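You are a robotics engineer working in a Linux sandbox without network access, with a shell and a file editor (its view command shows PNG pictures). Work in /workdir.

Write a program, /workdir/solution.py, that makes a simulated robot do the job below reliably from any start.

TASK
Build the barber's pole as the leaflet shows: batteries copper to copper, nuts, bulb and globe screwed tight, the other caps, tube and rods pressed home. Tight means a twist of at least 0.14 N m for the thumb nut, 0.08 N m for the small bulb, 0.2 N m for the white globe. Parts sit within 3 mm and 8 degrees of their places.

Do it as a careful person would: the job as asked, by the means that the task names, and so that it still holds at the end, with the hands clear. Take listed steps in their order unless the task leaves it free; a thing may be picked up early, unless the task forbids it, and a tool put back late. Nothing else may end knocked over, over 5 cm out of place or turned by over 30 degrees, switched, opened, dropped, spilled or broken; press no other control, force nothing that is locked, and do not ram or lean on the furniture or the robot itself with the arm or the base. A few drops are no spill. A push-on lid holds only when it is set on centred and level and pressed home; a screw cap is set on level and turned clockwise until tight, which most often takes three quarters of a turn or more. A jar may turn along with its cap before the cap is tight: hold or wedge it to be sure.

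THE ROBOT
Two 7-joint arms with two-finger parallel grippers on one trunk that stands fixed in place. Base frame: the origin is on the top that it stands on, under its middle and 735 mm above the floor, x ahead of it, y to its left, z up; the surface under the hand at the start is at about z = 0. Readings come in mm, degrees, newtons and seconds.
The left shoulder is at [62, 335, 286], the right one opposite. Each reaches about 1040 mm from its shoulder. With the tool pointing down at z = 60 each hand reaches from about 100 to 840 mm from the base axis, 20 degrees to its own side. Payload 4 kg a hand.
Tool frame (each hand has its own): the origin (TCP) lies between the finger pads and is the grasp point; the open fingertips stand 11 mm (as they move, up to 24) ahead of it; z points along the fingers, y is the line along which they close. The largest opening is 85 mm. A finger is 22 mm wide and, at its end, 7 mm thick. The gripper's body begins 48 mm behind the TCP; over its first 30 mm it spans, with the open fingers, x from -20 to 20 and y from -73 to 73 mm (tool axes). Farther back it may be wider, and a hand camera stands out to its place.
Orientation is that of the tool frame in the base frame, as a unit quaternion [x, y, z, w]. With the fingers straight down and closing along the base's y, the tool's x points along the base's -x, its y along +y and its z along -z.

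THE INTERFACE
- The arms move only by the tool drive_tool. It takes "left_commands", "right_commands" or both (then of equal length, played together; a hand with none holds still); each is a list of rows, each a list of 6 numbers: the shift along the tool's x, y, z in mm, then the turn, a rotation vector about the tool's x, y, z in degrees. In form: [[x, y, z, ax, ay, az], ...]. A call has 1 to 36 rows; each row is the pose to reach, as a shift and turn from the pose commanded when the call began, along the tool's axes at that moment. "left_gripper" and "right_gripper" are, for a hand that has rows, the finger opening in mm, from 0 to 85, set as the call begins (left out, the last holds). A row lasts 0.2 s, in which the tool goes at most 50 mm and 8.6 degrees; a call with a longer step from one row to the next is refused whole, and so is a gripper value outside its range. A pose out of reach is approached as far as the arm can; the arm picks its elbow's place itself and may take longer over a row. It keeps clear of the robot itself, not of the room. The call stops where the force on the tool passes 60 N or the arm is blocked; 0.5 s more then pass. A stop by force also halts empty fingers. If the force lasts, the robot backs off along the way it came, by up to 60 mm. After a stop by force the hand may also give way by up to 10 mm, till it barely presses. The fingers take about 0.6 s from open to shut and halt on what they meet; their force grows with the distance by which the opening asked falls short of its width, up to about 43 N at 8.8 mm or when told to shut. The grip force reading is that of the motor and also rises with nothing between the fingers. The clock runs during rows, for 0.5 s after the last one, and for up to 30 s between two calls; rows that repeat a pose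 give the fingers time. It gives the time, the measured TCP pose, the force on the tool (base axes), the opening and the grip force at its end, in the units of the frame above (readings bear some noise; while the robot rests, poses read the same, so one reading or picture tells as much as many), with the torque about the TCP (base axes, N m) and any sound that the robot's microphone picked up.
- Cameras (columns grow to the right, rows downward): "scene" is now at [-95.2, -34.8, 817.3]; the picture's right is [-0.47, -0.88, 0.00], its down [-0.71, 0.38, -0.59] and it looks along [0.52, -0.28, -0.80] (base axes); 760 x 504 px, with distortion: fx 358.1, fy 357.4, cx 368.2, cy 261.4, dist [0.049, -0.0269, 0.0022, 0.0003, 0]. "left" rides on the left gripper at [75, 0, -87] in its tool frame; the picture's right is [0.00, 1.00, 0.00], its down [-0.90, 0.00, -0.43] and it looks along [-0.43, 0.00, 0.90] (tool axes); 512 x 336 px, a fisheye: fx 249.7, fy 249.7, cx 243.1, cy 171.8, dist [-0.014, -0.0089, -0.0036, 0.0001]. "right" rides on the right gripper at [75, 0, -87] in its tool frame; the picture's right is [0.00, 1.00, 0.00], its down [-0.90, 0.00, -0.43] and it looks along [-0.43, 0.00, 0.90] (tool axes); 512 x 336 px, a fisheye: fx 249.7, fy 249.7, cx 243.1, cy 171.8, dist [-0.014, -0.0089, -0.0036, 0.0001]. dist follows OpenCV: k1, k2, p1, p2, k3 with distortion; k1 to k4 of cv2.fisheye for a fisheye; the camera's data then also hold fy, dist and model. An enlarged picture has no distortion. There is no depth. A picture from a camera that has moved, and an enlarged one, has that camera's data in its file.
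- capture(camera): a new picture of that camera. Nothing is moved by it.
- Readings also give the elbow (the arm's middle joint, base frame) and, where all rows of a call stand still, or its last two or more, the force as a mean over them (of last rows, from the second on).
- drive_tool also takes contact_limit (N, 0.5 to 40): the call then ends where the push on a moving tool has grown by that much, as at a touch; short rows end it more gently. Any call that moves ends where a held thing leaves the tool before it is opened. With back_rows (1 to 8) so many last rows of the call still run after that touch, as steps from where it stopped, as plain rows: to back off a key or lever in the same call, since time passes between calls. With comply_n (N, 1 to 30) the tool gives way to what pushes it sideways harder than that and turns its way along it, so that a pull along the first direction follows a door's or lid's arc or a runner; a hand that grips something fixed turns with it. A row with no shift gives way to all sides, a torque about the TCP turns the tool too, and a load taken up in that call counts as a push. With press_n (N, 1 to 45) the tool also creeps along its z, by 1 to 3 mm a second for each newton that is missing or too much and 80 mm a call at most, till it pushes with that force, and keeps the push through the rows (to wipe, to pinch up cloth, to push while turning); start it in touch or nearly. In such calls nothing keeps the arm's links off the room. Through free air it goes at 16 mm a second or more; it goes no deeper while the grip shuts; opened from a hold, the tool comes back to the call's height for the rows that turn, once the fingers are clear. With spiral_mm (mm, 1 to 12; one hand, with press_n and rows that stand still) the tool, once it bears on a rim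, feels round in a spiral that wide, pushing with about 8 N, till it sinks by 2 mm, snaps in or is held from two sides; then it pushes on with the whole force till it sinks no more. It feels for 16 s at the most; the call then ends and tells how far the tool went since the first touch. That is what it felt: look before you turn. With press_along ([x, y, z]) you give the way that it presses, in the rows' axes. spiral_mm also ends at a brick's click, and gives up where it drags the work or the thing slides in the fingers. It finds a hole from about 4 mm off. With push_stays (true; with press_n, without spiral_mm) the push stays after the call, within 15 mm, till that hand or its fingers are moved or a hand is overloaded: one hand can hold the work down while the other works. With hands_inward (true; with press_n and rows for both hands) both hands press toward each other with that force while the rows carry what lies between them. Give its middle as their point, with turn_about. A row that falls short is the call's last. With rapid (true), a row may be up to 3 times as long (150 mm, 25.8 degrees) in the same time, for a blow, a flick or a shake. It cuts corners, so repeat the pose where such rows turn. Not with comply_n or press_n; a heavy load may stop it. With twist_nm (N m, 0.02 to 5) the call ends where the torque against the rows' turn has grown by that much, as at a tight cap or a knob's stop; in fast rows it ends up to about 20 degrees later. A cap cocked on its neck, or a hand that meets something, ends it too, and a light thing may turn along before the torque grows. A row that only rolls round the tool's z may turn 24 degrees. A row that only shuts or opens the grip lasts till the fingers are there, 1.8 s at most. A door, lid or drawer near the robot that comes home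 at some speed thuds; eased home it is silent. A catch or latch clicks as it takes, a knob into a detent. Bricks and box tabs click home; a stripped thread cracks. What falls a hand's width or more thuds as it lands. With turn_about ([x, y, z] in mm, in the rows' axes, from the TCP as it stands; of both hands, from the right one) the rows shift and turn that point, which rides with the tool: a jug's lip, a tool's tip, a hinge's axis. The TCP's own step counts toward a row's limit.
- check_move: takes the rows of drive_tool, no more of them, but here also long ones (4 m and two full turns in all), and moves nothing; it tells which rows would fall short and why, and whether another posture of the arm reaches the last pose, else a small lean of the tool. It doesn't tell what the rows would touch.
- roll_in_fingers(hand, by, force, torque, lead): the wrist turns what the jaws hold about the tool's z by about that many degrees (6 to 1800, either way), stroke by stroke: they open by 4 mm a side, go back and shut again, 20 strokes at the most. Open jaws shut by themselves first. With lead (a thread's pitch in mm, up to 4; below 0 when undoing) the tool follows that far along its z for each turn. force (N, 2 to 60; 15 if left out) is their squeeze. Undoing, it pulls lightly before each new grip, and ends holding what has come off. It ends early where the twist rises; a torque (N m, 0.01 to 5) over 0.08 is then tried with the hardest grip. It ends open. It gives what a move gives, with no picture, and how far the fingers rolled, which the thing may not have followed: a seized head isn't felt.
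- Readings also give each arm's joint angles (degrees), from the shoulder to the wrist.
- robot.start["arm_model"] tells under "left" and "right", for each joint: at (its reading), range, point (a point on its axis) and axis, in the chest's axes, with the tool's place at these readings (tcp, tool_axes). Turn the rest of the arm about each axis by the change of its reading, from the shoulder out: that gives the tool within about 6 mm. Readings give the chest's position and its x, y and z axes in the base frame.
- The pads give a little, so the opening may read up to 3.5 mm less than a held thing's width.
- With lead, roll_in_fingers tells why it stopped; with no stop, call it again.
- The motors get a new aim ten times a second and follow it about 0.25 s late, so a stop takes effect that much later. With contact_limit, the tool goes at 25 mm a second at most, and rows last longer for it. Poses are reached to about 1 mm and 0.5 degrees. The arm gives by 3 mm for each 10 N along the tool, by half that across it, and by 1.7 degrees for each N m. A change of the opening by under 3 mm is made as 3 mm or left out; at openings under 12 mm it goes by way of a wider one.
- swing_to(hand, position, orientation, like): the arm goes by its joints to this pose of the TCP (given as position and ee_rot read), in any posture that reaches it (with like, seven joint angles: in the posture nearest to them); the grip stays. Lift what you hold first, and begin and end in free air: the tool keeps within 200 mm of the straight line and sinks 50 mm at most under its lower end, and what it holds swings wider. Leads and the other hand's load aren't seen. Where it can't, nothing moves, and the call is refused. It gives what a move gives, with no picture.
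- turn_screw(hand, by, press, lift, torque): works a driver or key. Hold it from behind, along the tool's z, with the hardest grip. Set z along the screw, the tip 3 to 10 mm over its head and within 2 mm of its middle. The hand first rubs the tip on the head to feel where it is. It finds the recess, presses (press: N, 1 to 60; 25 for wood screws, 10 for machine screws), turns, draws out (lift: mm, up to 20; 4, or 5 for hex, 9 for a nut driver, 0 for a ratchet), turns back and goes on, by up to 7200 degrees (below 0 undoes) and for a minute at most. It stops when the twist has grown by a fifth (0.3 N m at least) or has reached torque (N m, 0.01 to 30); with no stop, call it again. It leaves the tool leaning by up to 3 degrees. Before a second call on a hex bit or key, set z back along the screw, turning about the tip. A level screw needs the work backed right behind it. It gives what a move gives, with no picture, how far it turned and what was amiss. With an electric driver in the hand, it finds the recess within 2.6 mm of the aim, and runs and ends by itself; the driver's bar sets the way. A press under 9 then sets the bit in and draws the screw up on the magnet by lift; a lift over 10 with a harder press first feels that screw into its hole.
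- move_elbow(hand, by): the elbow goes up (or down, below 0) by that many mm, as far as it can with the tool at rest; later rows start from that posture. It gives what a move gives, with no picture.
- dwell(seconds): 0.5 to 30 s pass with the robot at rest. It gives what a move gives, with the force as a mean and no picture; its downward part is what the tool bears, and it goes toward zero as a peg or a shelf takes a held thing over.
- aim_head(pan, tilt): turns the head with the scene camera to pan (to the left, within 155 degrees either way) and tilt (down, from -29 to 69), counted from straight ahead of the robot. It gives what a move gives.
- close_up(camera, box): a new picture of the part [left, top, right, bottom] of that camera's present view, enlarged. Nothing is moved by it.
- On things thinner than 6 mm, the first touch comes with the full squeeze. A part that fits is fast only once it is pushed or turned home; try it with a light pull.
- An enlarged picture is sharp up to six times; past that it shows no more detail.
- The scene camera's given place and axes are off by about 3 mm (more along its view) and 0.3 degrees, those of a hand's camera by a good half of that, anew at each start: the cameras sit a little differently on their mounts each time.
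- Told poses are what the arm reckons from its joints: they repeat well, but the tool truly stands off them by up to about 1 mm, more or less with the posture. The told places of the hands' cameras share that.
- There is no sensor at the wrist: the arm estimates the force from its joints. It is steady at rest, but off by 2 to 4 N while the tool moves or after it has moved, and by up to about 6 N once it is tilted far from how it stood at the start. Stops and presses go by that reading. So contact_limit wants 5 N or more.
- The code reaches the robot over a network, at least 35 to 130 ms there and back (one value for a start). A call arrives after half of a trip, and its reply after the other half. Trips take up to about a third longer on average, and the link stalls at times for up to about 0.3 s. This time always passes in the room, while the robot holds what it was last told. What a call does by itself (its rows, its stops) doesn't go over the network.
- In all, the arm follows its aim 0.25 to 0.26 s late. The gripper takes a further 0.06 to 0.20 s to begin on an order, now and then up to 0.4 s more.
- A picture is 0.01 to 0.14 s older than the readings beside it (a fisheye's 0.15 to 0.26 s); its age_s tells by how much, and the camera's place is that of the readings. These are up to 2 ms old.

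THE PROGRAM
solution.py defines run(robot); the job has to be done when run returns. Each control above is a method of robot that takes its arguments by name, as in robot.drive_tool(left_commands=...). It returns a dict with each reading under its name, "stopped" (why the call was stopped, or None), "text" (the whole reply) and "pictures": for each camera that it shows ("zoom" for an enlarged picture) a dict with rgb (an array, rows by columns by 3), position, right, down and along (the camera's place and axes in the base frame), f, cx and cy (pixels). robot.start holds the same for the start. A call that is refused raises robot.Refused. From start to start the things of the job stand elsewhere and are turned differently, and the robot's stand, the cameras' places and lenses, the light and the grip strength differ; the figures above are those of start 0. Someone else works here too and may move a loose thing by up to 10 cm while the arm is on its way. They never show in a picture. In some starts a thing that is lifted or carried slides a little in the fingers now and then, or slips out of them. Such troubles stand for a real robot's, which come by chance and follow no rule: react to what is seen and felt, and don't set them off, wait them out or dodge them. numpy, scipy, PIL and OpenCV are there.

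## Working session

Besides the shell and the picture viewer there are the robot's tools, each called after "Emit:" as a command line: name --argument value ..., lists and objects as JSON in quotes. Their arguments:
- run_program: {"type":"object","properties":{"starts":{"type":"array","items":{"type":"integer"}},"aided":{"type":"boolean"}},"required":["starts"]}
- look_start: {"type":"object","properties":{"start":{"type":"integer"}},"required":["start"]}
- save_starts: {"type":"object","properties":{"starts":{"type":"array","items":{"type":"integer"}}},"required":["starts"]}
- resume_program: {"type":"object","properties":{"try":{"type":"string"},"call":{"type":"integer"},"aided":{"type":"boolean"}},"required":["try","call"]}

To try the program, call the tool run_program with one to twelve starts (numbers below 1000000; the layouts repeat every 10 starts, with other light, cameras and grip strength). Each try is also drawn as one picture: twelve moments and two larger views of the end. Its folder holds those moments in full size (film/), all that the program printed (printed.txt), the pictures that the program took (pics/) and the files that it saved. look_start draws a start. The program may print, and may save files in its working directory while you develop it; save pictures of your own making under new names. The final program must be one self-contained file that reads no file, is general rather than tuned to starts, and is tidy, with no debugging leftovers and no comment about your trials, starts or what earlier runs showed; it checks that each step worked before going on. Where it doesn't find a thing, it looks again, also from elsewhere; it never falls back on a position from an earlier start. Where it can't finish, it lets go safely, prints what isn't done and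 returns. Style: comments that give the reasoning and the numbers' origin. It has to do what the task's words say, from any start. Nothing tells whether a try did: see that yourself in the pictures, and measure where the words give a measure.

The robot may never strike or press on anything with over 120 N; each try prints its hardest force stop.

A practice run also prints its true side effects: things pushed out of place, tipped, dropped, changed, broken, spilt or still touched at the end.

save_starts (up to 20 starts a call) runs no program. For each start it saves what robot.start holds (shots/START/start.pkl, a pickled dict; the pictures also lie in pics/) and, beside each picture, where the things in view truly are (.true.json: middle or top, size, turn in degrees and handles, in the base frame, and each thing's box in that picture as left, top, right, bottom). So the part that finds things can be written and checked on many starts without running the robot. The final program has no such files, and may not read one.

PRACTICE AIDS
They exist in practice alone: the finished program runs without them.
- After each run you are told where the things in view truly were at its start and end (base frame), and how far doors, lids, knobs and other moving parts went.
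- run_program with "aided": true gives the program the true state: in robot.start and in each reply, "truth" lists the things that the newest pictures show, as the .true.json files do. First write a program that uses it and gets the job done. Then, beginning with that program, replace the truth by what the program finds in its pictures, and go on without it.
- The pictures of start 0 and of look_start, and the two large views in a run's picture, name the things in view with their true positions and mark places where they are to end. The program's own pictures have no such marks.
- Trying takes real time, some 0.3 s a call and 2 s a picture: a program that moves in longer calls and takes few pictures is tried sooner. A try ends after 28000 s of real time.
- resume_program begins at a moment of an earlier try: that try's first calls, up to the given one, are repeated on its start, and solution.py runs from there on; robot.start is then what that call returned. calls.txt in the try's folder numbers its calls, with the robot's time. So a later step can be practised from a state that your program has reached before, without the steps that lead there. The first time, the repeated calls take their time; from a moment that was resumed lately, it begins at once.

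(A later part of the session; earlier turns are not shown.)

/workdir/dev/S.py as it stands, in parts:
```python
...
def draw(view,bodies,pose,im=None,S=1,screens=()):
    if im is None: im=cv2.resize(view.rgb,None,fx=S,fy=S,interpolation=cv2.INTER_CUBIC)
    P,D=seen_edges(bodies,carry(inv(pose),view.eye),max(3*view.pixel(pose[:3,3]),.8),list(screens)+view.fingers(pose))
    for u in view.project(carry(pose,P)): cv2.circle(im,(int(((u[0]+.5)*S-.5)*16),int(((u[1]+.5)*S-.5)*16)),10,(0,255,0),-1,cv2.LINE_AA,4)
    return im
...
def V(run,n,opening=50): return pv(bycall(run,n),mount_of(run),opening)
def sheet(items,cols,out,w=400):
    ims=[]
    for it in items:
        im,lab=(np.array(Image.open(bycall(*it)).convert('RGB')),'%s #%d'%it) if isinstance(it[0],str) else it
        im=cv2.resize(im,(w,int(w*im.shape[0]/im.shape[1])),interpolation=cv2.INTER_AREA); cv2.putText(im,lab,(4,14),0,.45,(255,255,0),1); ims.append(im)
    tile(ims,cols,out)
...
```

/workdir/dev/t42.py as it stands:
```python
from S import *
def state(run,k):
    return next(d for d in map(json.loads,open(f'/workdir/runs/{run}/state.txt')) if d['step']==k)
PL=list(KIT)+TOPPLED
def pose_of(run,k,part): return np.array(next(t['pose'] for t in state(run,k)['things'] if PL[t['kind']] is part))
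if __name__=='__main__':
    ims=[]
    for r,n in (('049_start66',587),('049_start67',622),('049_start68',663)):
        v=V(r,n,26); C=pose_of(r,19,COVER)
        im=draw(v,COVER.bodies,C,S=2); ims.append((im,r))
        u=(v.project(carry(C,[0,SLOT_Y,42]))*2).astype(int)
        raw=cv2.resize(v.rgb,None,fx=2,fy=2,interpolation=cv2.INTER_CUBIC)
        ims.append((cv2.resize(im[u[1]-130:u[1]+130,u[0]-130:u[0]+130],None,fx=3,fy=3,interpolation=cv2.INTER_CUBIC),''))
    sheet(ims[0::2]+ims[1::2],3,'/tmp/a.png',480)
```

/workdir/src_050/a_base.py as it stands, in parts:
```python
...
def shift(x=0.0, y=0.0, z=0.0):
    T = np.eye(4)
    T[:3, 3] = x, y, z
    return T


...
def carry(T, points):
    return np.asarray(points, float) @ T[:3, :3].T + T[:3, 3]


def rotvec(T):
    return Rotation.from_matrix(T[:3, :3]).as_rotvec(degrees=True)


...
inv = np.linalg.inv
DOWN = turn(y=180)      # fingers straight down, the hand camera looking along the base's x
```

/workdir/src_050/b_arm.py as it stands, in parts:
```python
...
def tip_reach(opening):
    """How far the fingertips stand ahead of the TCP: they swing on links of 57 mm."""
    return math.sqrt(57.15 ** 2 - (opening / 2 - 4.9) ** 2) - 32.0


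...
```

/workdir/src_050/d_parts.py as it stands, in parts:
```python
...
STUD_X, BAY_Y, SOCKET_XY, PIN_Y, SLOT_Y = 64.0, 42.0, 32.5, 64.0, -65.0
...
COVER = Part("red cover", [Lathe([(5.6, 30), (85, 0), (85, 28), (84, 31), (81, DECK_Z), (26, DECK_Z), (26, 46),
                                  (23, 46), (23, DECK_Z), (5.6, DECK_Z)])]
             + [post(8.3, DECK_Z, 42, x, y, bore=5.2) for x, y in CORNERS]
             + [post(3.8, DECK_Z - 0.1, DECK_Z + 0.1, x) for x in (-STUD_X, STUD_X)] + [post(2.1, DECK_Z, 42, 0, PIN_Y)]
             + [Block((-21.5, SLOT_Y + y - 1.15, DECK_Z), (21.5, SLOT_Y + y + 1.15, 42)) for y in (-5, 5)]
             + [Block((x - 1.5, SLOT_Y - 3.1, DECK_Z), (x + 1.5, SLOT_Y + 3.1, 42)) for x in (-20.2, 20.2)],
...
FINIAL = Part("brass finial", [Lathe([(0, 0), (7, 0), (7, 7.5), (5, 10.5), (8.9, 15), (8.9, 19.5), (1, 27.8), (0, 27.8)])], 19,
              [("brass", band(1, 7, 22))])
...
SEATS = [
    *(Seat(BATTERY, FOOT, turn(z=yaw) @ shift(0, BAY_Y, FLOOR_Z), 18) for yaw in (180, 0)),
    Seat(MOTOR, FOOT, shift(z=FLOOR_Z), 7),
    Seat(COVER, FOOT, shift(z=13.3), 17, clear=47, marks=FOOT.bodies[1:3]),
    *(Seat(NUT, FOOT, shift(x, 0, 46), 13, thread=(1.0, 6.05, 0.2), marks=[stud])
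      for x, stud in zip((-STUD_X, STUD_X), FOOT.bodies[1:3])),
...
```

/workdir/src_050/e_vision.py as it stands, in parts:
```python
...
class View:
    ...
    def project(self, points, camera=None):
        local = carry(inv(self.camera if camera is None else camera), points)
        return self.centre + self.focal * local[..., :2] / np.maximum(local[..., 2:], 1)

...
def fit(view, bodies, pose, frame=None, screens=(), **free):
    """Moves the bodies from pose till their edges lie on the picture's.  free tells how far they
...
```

```bash
cd /workdir/dev; cat > t45.py <<'EOF'
from t42 import *
ims=[]; r='050_start63'
g=shift(z=7)@DOWN@shift(z=-tip_reach(17.8))
for n in (607,617,620):
    v=V(r,n,17.5); tool=v.tool; P=tool@inv(g); out=[]
    for free in (dict(z=4),dict(z=4,ay=20),dict(z=4,x=4),dict(z=4,x=4,ay=20)):
        t=time.process_time(); p,s=fit(v,FINIAL.top,P,frame=tool,y=1.5,**free); d=inv(tool)@p@inv(inv(tool)@P)
        out.append('%.2f %s ay%.1f foot%s %.2fs'%(s,d[:3,3].round(1),rotvec(d)[1],(inv(tool)@p-inv(tool)@P)[:3,3].round(1),time.process_time()-t))
        if n!=620 and len(free)==2 and 'ay' in free: ims.append((draw(v,FINIAL.bodies,p,S=2),str(n)))
    print(n,*out,sep='\n   ')
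v=V(r,736,26); C=pose_of(r,19,COVER); seat=SEATS[19]
im=draw(v,COVER.bodies,C,S=3); u=(v.project(carry(C,[0,SLOT_Y,42]))*3).astype(int); ims.append((im[max(u[1]-200,0):u[1]+200,u[0]-200:u[0]+200].copy(),'slot'))
for dx,dy in ((0,0),(1,1),(-1,-1.5),(1.5,-1)):
    C2=shift(dx,dy)@C; at=C2@seat.place
    p,s=fit(v,seat.marks,C2,frame=at,x=3,y=3); print(r,'%.2f'%s,(inv(C)@p)[:2,3].round(2),end=' | ')
sheet(ims,3,'/tmp/a.png',520)
EOF
python t45.py
```

```text
607
   0.72 [ 0.   0.2 -0.3] ay-0.0 foot[ 0.   0.2 -0.3] 0.02s
   0.72 [ 0.   0.2 -0.3] ay0.0 foot[ 0.   0.2 -0.3] 0.06s
   0.72 [ 0.4  0.2 -1. ] ay-0.0 foot[ 0.4  0.2 -1. ] 0.07s
   0.73 [ 0.8  0.2 -1.3] ay-0.5 foot[ 0.5  0.2 -1.3] 0.10s
617
   0.47 [ 0.   0.3 -1. ] ay-0.0 foot[ 0.   0.3 -1. ] 0.04s
   0.62 [0.  0.4 4.3] ay-14.4 foot[-7.9  0.4  3.3] 0.06s
   0.48 [ 0.8  0.1 -2.3] ay-0.0 foot[ 0.8  0.1 -2.3] 0.06s
   0.62 [3.  0.4 3.6] ay-21.5 foot[-8.7  0.4  1.4] 0.08s
620
   0.47 [ 0.   0.  -1.2] ay-0.0 foot[ 0.   0.  -1.2] 0.04s
   0.64 [0.  0.3 4.4] ay-14.6 foot[-8.1  0.3  3.4] 0.07s
   0.49 [ 1.3  0.1 -2.7] ay-0.0 foot[ 1.3  0.1 -2.7] 0.06s
   0.63 [2.8 0.3 3.8] ay-21.5 foot[-8.9  0.3  1.6] 0.08s
050_start63 0.48 [1.09 1.73] | 050_start63 0.45 [1.04 0.32] | 050_start63 0.49 [1.08 1.71] | 050_start63 0.47 [1.08 1.73] | 
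```

View /tmp/a.png

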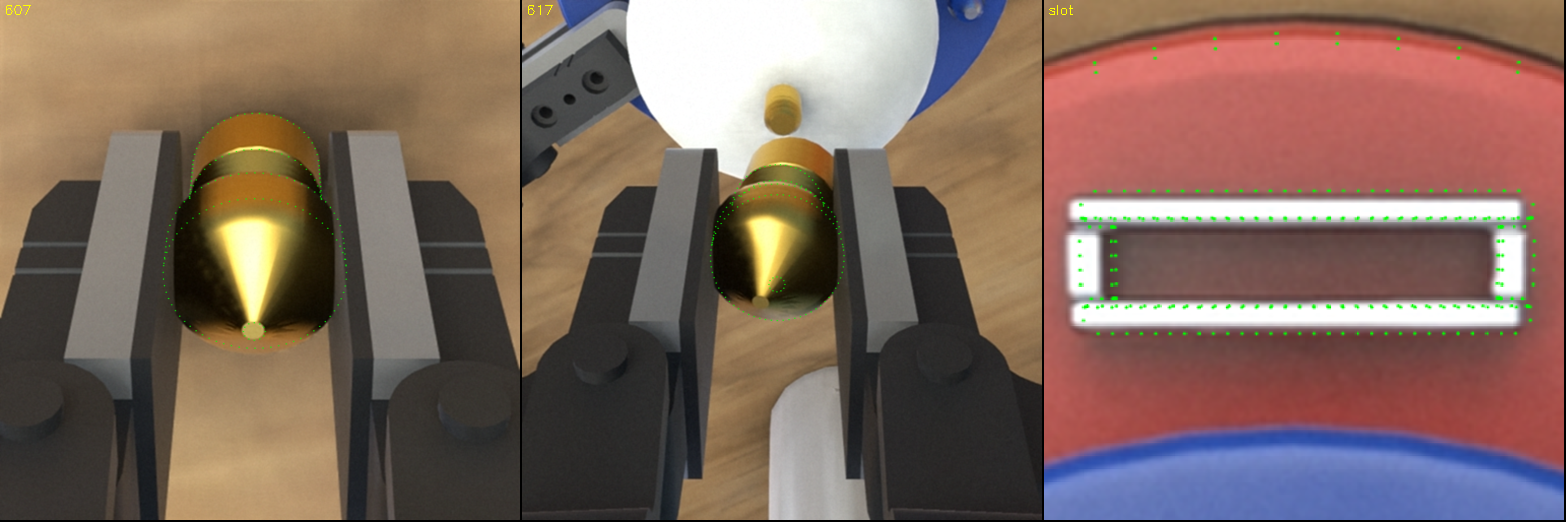

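```bash
cd /workdir; wc -l src/*.py; cat src/j_build.py
```

```text
    63 src/a_base.py
   255 src/b_arm.py
   124 src/c_shapes.py
   209 src/d_parts.py
   299 src/e_vision.py
    32 src/f_eyes.py
   191 src/g_room.py
   261 src/h_find.py
   228 src/i_take.py
   352 src/j_build.py
    14 src/z_run.py
  2028 total


# ----------------------------------------------------------------------------- building

# Where a part is tried, from its measured place: the tightest fit takes it from 0.7 mm off.
PECKS = [(radius * math.cos(a), radius * math.sin(a)) for radius, count in ((0, 1), (1.2, 6), (2.4, 10))
         for a in np.linspace(0, 2 * np.pi, count, endpoint=False)]


class Misfit(Trouble):
    """The part does not fit as it should."""


class Builder(Handler):
    """Puts each part in its place."""

    def over(self, thing, goal):
        """How high the thing in the hand still stands over its goal."""
        return (self.arm.pose @ thing.held)[2, 3] - goal[2, 3]

    def steer(self, rod, seat, goal):
        """A rod pivots in the fingers, and half a degree puts its end beside the socket.  From
        14 mm up, its end shows well against the socket's dark bore.  Returns the socket's pose."""
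        arm, grip = self.arm, HOLDS[ROD].tips + 12
        for _ in range(4):
            tool = arm.pose
            view = self.eyes.picture(carry(goal, [0, 0, seat.rim]), 25)
            pose = tool @ rod.held
            goal, clear = fit(view, [post(8.3, 0, 9.5, bore=5.2)], goal, x=4, y=4,
                              screens=[post(5.8, 0, 160).moved(inv(goal) @ pose)])
            # The near edge of the bore looks like the rod's end: search short of it first.
            tries = [fit(view, [post(5, 0, 6)], tool @ shift(x=x) @ rod.held, frame=tool, screens=[post(5.8, 5, 160)], x=reach, y=3)
                     for x, reach in ((-2.5, 5.5), (6, 3))]
            end, score = tries[0] if tries[0][1] > 0.4 else max(tries, key=lambda entry: entry[1])
            x, y, _ = (inv(pose) @ end)[:3, 3]
            log(' steer %.2f %.2f' % (clear, score), (inv(tool) @ end - rod.held)[:2, 3].round(1), (end - goal)[:2, 3].round(1))
            if min(clear, score) < 0.25:
                raise Trouble("the rod's end or its socket does not show")
            rod.held = rod.held @ shift(z=grip) @ turn(math.degrees(y / grip), math.degrees(-x / grip)) @ shift(z=-grip)
            arm.aim = tool
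            if apart(end, goal) < 2 and math.hypot(x, y) < 1.5:
                break
            self.move(shift(z=seat.rim + 14) @ goal @ inv(rod.held), settle=True)
        return goal

    def press(self, force, rows=6, **options):
        return self.after(self.arm.play([self.arm.aim] * rows, **self.arm.pushing(force), **options))

    def check_work(self, seat):
        """Looks past the part in the hand whether the work still stands where it was measured."""
        base = self.base_of(seat)
        view = self.eyes.picture(carry(base.pose, [0, 0, base.part.level]), base.part.radius + 12)
        pose, score = fit(view, base.part.bodies, base.pose, screens=self.screens(base.pose, base), x=5, y=5)
        log(' work %.2f' % score, (pose - base.pose)[:2, 3].round(1))
        if score < 0.25 or apart(pose, base.pose) > 3:
            raise Trouble("the work has been moved")

    def set_on(self, thing, seat, goal):
        """Brings the thing over its goal and lowers it till it bears there.  If it comes to stand on
        the rim, it feels its way in; where that would bend the work or shift the thing in the
        fingers, it is set down again in rings round the place instead.  Returns the goal."""
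        if thing.part is not COVER:     # the cover hides it all
            self.check_work(seat)
        for count, (x, y) in enumerate(PECKS[:3 if seat.feels else 5 if thing.part is ROD else None]):
            if count < 2:
                self.mind_slide(thing)
            if thing.part is ROD:
                if self.over(thing, goal) < seat.rim + 10:
                    self.move(shift(z=seat.rim + 14) @ goal @ inv(thing.held), step=15, settle=True)
                goal = self.steer(thing, seat, goal)
                x, y = x / 2, y / 2
            tool = goal @ shift(x, y) @ inv(thing.held)
            if self.over(thing, goal) > seat.clear + 8 > seat.rim + 8:
                self.move(shift(z=seat.clear + 5) @ tool, shift(z=seat.rim + 5) @ tool, step=5, contact_limit=8)
            elif self.over(thing, goal) > seat.rim + 8:
                self.move(shift(z=seat.rim + 5) @ tool, step=5, contact_limit=8)
            else:
                self.move(shift(z=seat.rim + 4 - self.over(thing, goal)) @ self.arm.aim, shift(z=seat.rim + 4) @ tool)
            self.move(shift(z=seat.rests - 2.5) @ tool, step=2, contact_limit=6)
            rep(self.arm, thing.held, goal, 'touch')
            for _ in range(2 * seat.feels):
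                if self.over(thing, goal) > seat.rests + 2.5:
                    self.press(10, rows=3, spiral_mm=4)
                    rep(self.arm, thing.held, goal, 'spiral')
            if thing.part is NUT and thing.fallen and self.over(thing, goal) < seat.rests - 2.2:
                raise Misfit(f"{thing} slides over the thread")
            if self.over(thing, goal) < seat.rests + 2.5:
                return goal
            self.ease()
        raise Misfit(f"{thing} does not go into its place")

    def push_home(self, thing, goal):
        """Push fits take up to 24 N, and the force reads up to 6 N off."""
        arm, before = self.arm, self.arm.loose
        arm.loose += 1
        for force in (16, 24, 32):
            self.press(force)
            rep(arm, thing.held, goal, 'press%d' % force)
            self.ease()     # it may pop out again as the arm straightens
            if not arm.loose or arm.loose <= before and force > 20:
                return
        if self.over(thing, goal) > 0.5:
            arm.loose = before
            raise Misfit(f"{thing} does not snap in")

    def press_on(self, spot, yaw):
        """Pushes down on a spot with the end of one of the shut fingers."""
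        arm, before = self.arm, self.arm.loose
        tool = upright(*spot, yaw) @ DOWN @ shift(0, 3.5, -tip_reach(0))
        self.travel(shift(z=12) @ tool, grip=0)
        self.move(shift(z=-3) @ tool, step=3, contact_limit=6)
        rep(arm, inv(tool), np.eye(4), 'on')
        for force in (18, 26):
            if arm.loose >= before:
                self.press(force, rows=4)
                rep(arm, inv(tool), np.eye(4), 'again%d' % force)
        self.ease()
        self.move(shift(z=25) @ tool, step=10)

    def mend(self):
        """Presses home what has popped: the plate and the tube under it, then each rod by its tip."""
        plate = self.built(PLATE)[0].pose
        spots = [(side, 51, 12) for side in (0, 180)] + [(side, 46 + 5 * bool(self.built(GLOBE)), 19) for side in range(45, 360, 90)]
        for side, radius, z in spots * 2:
            if self.arm.loose:
                spot, yaw = carry(plate @ turn(z=side), [radius, 0, z]), yaw_of(plate) + side
                self.press_on(spot, min(yaw, yaw + 180, key=lambda yaw: abs(wrist_roll(upright(*spot, yaw) @ DOWN))))

    def free_rolls(self, tool, thing):
        """The widest range of the wrist's roll in which the hand touches nothing round this pose."""
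        hold, points = HOLDS[thing.part], self.obstacles(thing)
        points = points[points[:, 2] > tool[2, 3] - tip_reach(hold.width)]
        boxes, rolls = hand_boxes(hold.width + 9, hold.width), range(-140, 141, 10)
        clear = [clearance([tool @ turn(z=wrist_roll(tool) - roll)], boxes, points) > 4 for roll in rolls]
        runs = [[roll for roll, _ in run] for free, run in itertools.groupby(zip(rolls, clear), lambda pair: pair[1]) if free]
        widest = max(runs, key=len, default=[0])
        if len(widest) < 5:
            raise Trouble(f"there is no room to turn {thing}")
        return widest[0], widest[-1]

    def around(self, thing, height):
        """Sets the open hand upright round a thing that stands this high over its goal."""
        hold = HOLDS[thing.part]
        tool = upright(*thing.pose[:3, 3]) @ shift(z=hold.tips + height) @ DOWN @ shift(z=-tip_reach(hold.width))
        self.move(tool @ turn(z=wrist_roll(tool) - wrist_roll(self.arm.aim)), grip=hold.width + 9)

    def tighten_nut(self, nut, seat, afresh):
        """Turns a nut down from where it rests on its thread, till it is tight."""
        arm, hold = self.arm, HOLDS[NUT]
        pitch, turns, twist = seat.thread
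        self.around(nut, seat.rests * afresh)
        tool = arm.pose
        low, high = self.free_rolls(tool, nut)
        log(' rolls', low, high)
        if afresh:      # long strokes with a hard grip are quick
            quick = (turns - 0.3) * 360
            strokes = math.ceil(quick / (high - low))
            for _ in range(strokes):
                arm.roll(wrist_roll(arm.pose) - (low + high + quick / strokes) / 2, grip=hold.width + 9)
                arm.roll(quick / strokes, grip=hold.shut, pitch=pitch)
            rep(arm, inv(tool) @ nut.pose, nut.pose, 'turned')
        arm.roll(wrist_roll(arm.pose) - min(high, (low + high) / 2 + 60), grip=hold.width + 9)
        for _ in range(4):
            stopped = arm.call("roll_in_fingers", hand="right", by=330, force=12, torque=twist, lead=pitch)
            rep(arm, inv(tool) @ nut.pose, nut.pose, 'roll t%.0f' % arm.now['clock'])
            # A rub can raise the twist once.  Tight is what then hardly turns on, but for the give of the pads.
            if stopped and "torque" in stopped and arm.now["fingers rolled"] < 25:
                return
        raise Misfit(f"{nut} does not come tight")

    def centre(self, thing):
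        """Brings the open hand onto the plate's axis.  The rods spring out of their sockets if
        the plate is pushed aside by 1.1 mm, and the arm goes to 0.5 mm only by chance."""
        arm, plate = self.arm, self.built(PLATE)[0]
        for _ in range(4):
            view = self.eyes.picture(carry(plate.pose, [0, 0, 20]), 62)
            screens = self.screens(plate.pose, plate) + [body.moved(inv(plate.pose) @ shift(z=4) @ thing.pose) for body in thing.part.bodies]
            pose, score = fit(view, PLATE.bodies, plate.pose, screens=screens, x=2.5, y=2.5, z=1.5, az=3)
            x, y = (pose - arm.pose)[:2, 3]
            log('  centre %.2f' % score, '%.2f %.2f' % (x, y), (pose - plate.pose)[:3, 3].round(2), '%.1f' % wrap(yaw_of(pose) - yaw_of(plate.pose)))
            if score < 0.25 or math.hypot(x, y) < 0.5:
                return
            arm.play([shift(0.7 * x, 0.7 * y) @ arm.aim] * 4)

    @contextlib.contextmanager
    def steadied(self):
        """The left hand pinches the plate's rim between two rods.  Flat on flat, it takes the plate
        as it stands; and it comes 1 mm low, so that it bears down on the rods rather than pulls."""
        left, plate = self.left, self.built(PLATE)[0]

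        def stations(side, skew):
            rim = carry(plate.pose @ turn(z=side), [48, 0, 8.5])
            heading = wrap(yaw_of(plate.pose) + side + 180 + skew)
            return [left.station_at(rim, heading, tip_reach(5) - depth) for depth in (11, -16)]

        def room(side, skew):       # to the elbow's full bend, and from the wrist to the robot's column
            wrists = [(station[1], carry(left.pose_at(station), [0, 0, -WRIST_BACK])) for station in stations(side, skew)]
            return min(min(reach - 235, 420 - reach, wrist[0] - 40, 40) for reach, wrist in wrists) - abs(skew) / 2

        pinch, ready = stations(*max(itertools.product(range(0, 360, 90), range(-24, 25, 3)), key=lambda way: room(*way)))
        beside = ready + (12, 0, 0, 27)
        log(' steady', pinch.round(), ready.round())
        try:
            if left.go(beside, left_gripper=26) or left.go(ready, step=20, contact_limit=10) or left.go(pinch, step=5, contact_limit=8):
                raise Trouble("the left hand was stopped on its way to the plate")
            lt(self.arm, 'at pinch', left.pose_at(pinch))
            if not 2 < left.fingers(0) < 9:
                raise Trouble("the left hand did not get hold of the plate")
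            lt(self.arm, 'pinched', left.pose_at(pinch))
            yield
        finally:
            lt(self.arm, 'held', left.pose_at(pinch))
            left.fingers(26)
            lt(self.arm, 'opened', left.pose_at(pinch))
            for station, step in ((ready, 10), (beside, 30), (left.PARKED, 40)):
                left.go(station, step)

    def tighten_on_top(self, thing, seat, afresh):
        """Runs a thing on the pole's top down with a light grip.  The rest goes in small steps with
        a firm one, since in a long stroke the tool wanders by a millimetre, and the globe's twist
        grows by 0.08 N m a degree.  The lamp holder turns along at 0.06 N m; pressed onto the
        plate with 15 N, it holds up to 0.2 N m."""
        arm, hold, bulb = self.arm, HOLDS[thing.part], thing.part is BULB
        pitch, turns, twist = seat.thread
        self.around(thing, seat.rests * afresh)
        quick = turns * 360 - 18
        strokes = math.ceil(quick / 250) * afresh
        for _ in range(strokes):
            arm.roll(wrist_roll(arm.pose) - quick / strokes / 2, grip=hold.width + 9)
            self.centre(thing)
            arm.roll(quick / strokes, grip=hold.width - (2.8 if bulb else 4.5), pitch=pitch)
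            top(arm, 'stroke')
        for _ in range(4):
            arm.roll(wrist_roll(arm.pose) - 30, grip=hold.width + 9)
            idle = np.mean([arm.nudge(1) for _ in range(8)])
            self.centre(thing)
            arm.fingers(hold.width - 10)
            if bulb:
                self.press(15, rows=3)
                arm.play([arm.aim @ turn(z=angle) for angle in range(5, 46, 5)], **arm.pushing(15))
            felt = []
            while len(felt) < (10 if bulb else 45) and (len(felt) < 3 or np.mean(felt[-3:]) < twist):
                felt.append((arm.nudge(3, **arm.pushing(15)) if bulb else arm.nudge(1)) - idle)
            top(arm, 'idle %.2f felt %s' % (idle, np.round(felt[-8:], 2)) + str(len(felt)))
            self.ease()
            arm.fingers(hold.width + 9)
            if np.mean(felt[-3:]) >= twist:
                return
        raise Trouble(f"{thing} does not come tight")

    def inspect(self, thing):
        """Draws back, and looks whether the thing sits at its goal."""
        arm, part, goal = self.arm, thing.part, thing.pose
        self.move(backed(arm.aim, goal[2, 3] + part.height + 45), settle=True)
        view = self.eyes.picture(carry(goal, [0, 0, max(part.height - 20, part.height / 2)]), part.radius + 20)
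        pose, score = fit(view, part.bodies, goal, frame=level(arm.pose), screens=self.screens(goal, thing), y=2, z=9)
        log(' inspect %.2f' % score, (pose - goal)[:3, 3].round(1), tru(arm, rep.name, goal), arm.loose)
        if score < 0.3 or pose[2, 3] > goal[2, 3] + 3.5:
            thing.seated = False
            raise Trouble(f"{thing} does not sit in its place")

    def fetch(self, thing, seat):
        """Measures the seat and brings the thing over it.  Returns its goal."""
        if self.carried:
            yaw = yaw_of(thing.pose)
            goal = self.sight(seat, tilt_and_yaw(self.arm.aim)[1])
            goal = nearest(goal, thing.part, yaw) if thing.part.period else upright(*goal[:3, 3], yaw)
        else:
            goal = self.built(seat.support)[0].pose @ seat.place
            if thing.astray:
                self.set_up(thing, goal)
            goal = nearest(goal, thing.part, yaw_of(thing.pose))
            grasp, put = self.planned(thing, goal)
            goal = nearest(self.sight(seat, tilt_and_yaw(put)[1]), thing.part, yaw_of(goal))
            self.locate(thing, tilt_and_yaw(grasp)[1])
            goal = self.take(thing, goal)
        thing.homes[1:] = [shift(z=seat.rests) @ goal]
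        self.travel(shift(z=seat.clear + thing.part.room) @ goal @ inv(thing.held))
        return goal

    def mount(self, thing, seat):
        afresh = not thing.seated
        goal = self.fetch(thing, seat) if afresh else thing.pose
        with self.steadied() if seat.on_top else contextlib.nullcontext():
            if afresh:
                goal = self.set_on(thing, seat, goal)
                if seat.snaps:
                    self.push_home(thing, goal)
                self.let_go(thing)
                thing.pose, thing.seated = goal, True
            if seat.thread:
                (self.tighten_on_top if seat.on_top else self.tighten_nut)(thing, seat, afresh)
        self.inspect(thing)
        thing.built = True
        if self.built(PLATE):
            self.mend()

    def regroup(self, thing, seat, trouble):
        """Gets the hand clear after a trouble.  A part that has fallen and then does not fit is
        taken to be upside down; any other may have shifted in the fingers, and the second time is taken anew."""
        misfit = isinstance(trouble, Misfit)
        thing.misfits += misfit
        flip = misfit and thing.fallen and thing.kind in UPSIDE_DOWN
        self.ease()
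        if not self.carried:
            self.arm.fingers(max(thing.hold.open + 6, self.arm.opening))
            thing.seated = thing.seated and not flip
            thing.astray = not thing.seated
        self.after(self.arm.go(shift(z=seat.rim + 8 if self.carried else 40) @ self.arm.aim, step=20))
        thing.flipped = thing.flipped or flip
        if self.carried and (thing.flipped or thing.astray or misfit and thing.misfits == 2 and thing.kind is not ROD):
            self.set_aside(thing)

    def step(self, seat):
        """One step of the leaflet.  A slip is no fault of the way it was tried, and counts for less."""
        thing = min((thing for thing in self.things if thing.kind is seat.part and not thing.built),
                    key=lambda thing: apart(thing.pose, self.built(FOOT)[0].pose))
        rep.name = NAMES[thing.kind]
        patience, last = 10, None
        while patience > 0 and not thing.built:
            log('==', SEATS.index(seat), thing, '#%d t%.0f' % (self.arm.robot.n, self.arm.now['clock']))
            try:
                if last:
                    self.regroup(thing, seat, last)
                self.mount(thing, seat)
            except Trouble as trouble:
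                log('TROUBLE', trouble, thing.pose[:3, 3].round(), tru(self.arm, rep.name, thing.pose))
                print(f"{trouble}.")
                patience, last = patience - (1 if isinstance(trouble, Lost) else 3), trouble
        if not thing.built:
            raise Trouble(f"{thing} could not be put in its place")

    def get_ready(self):
        arm = self.arm
        self.left.set_out()
        arm.go(backed(arm.aim, 400))
        arm.swing(self.survey_pose(*self.SURVEY[0]))
        self.take_stock()
        foot, cover = (next(thing for thing in self.things if thing.part is part) for part in (FOOT, COVER))
        foot.pose, foot.built = nearest(foot.pose, FOOT, yaw_of(cover.pose)), True      # the foot is the same both ways round
        self.map_table(foot)
        self.calibrate(foot)

    def withdraw(self):
        """Sets down what the hand still holds, and takes the hand away."""
        with contextlib.suppress(Trouble):
            self.ease()
            if self.carried:
                self.set_aside(self.carried)
        with contextlib.suppress(Trouble):
            self.arm.fingers(max(self.arm.opening, 40))
            self.travel(self.survey_pose(*self.SURVEY[1]))
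```

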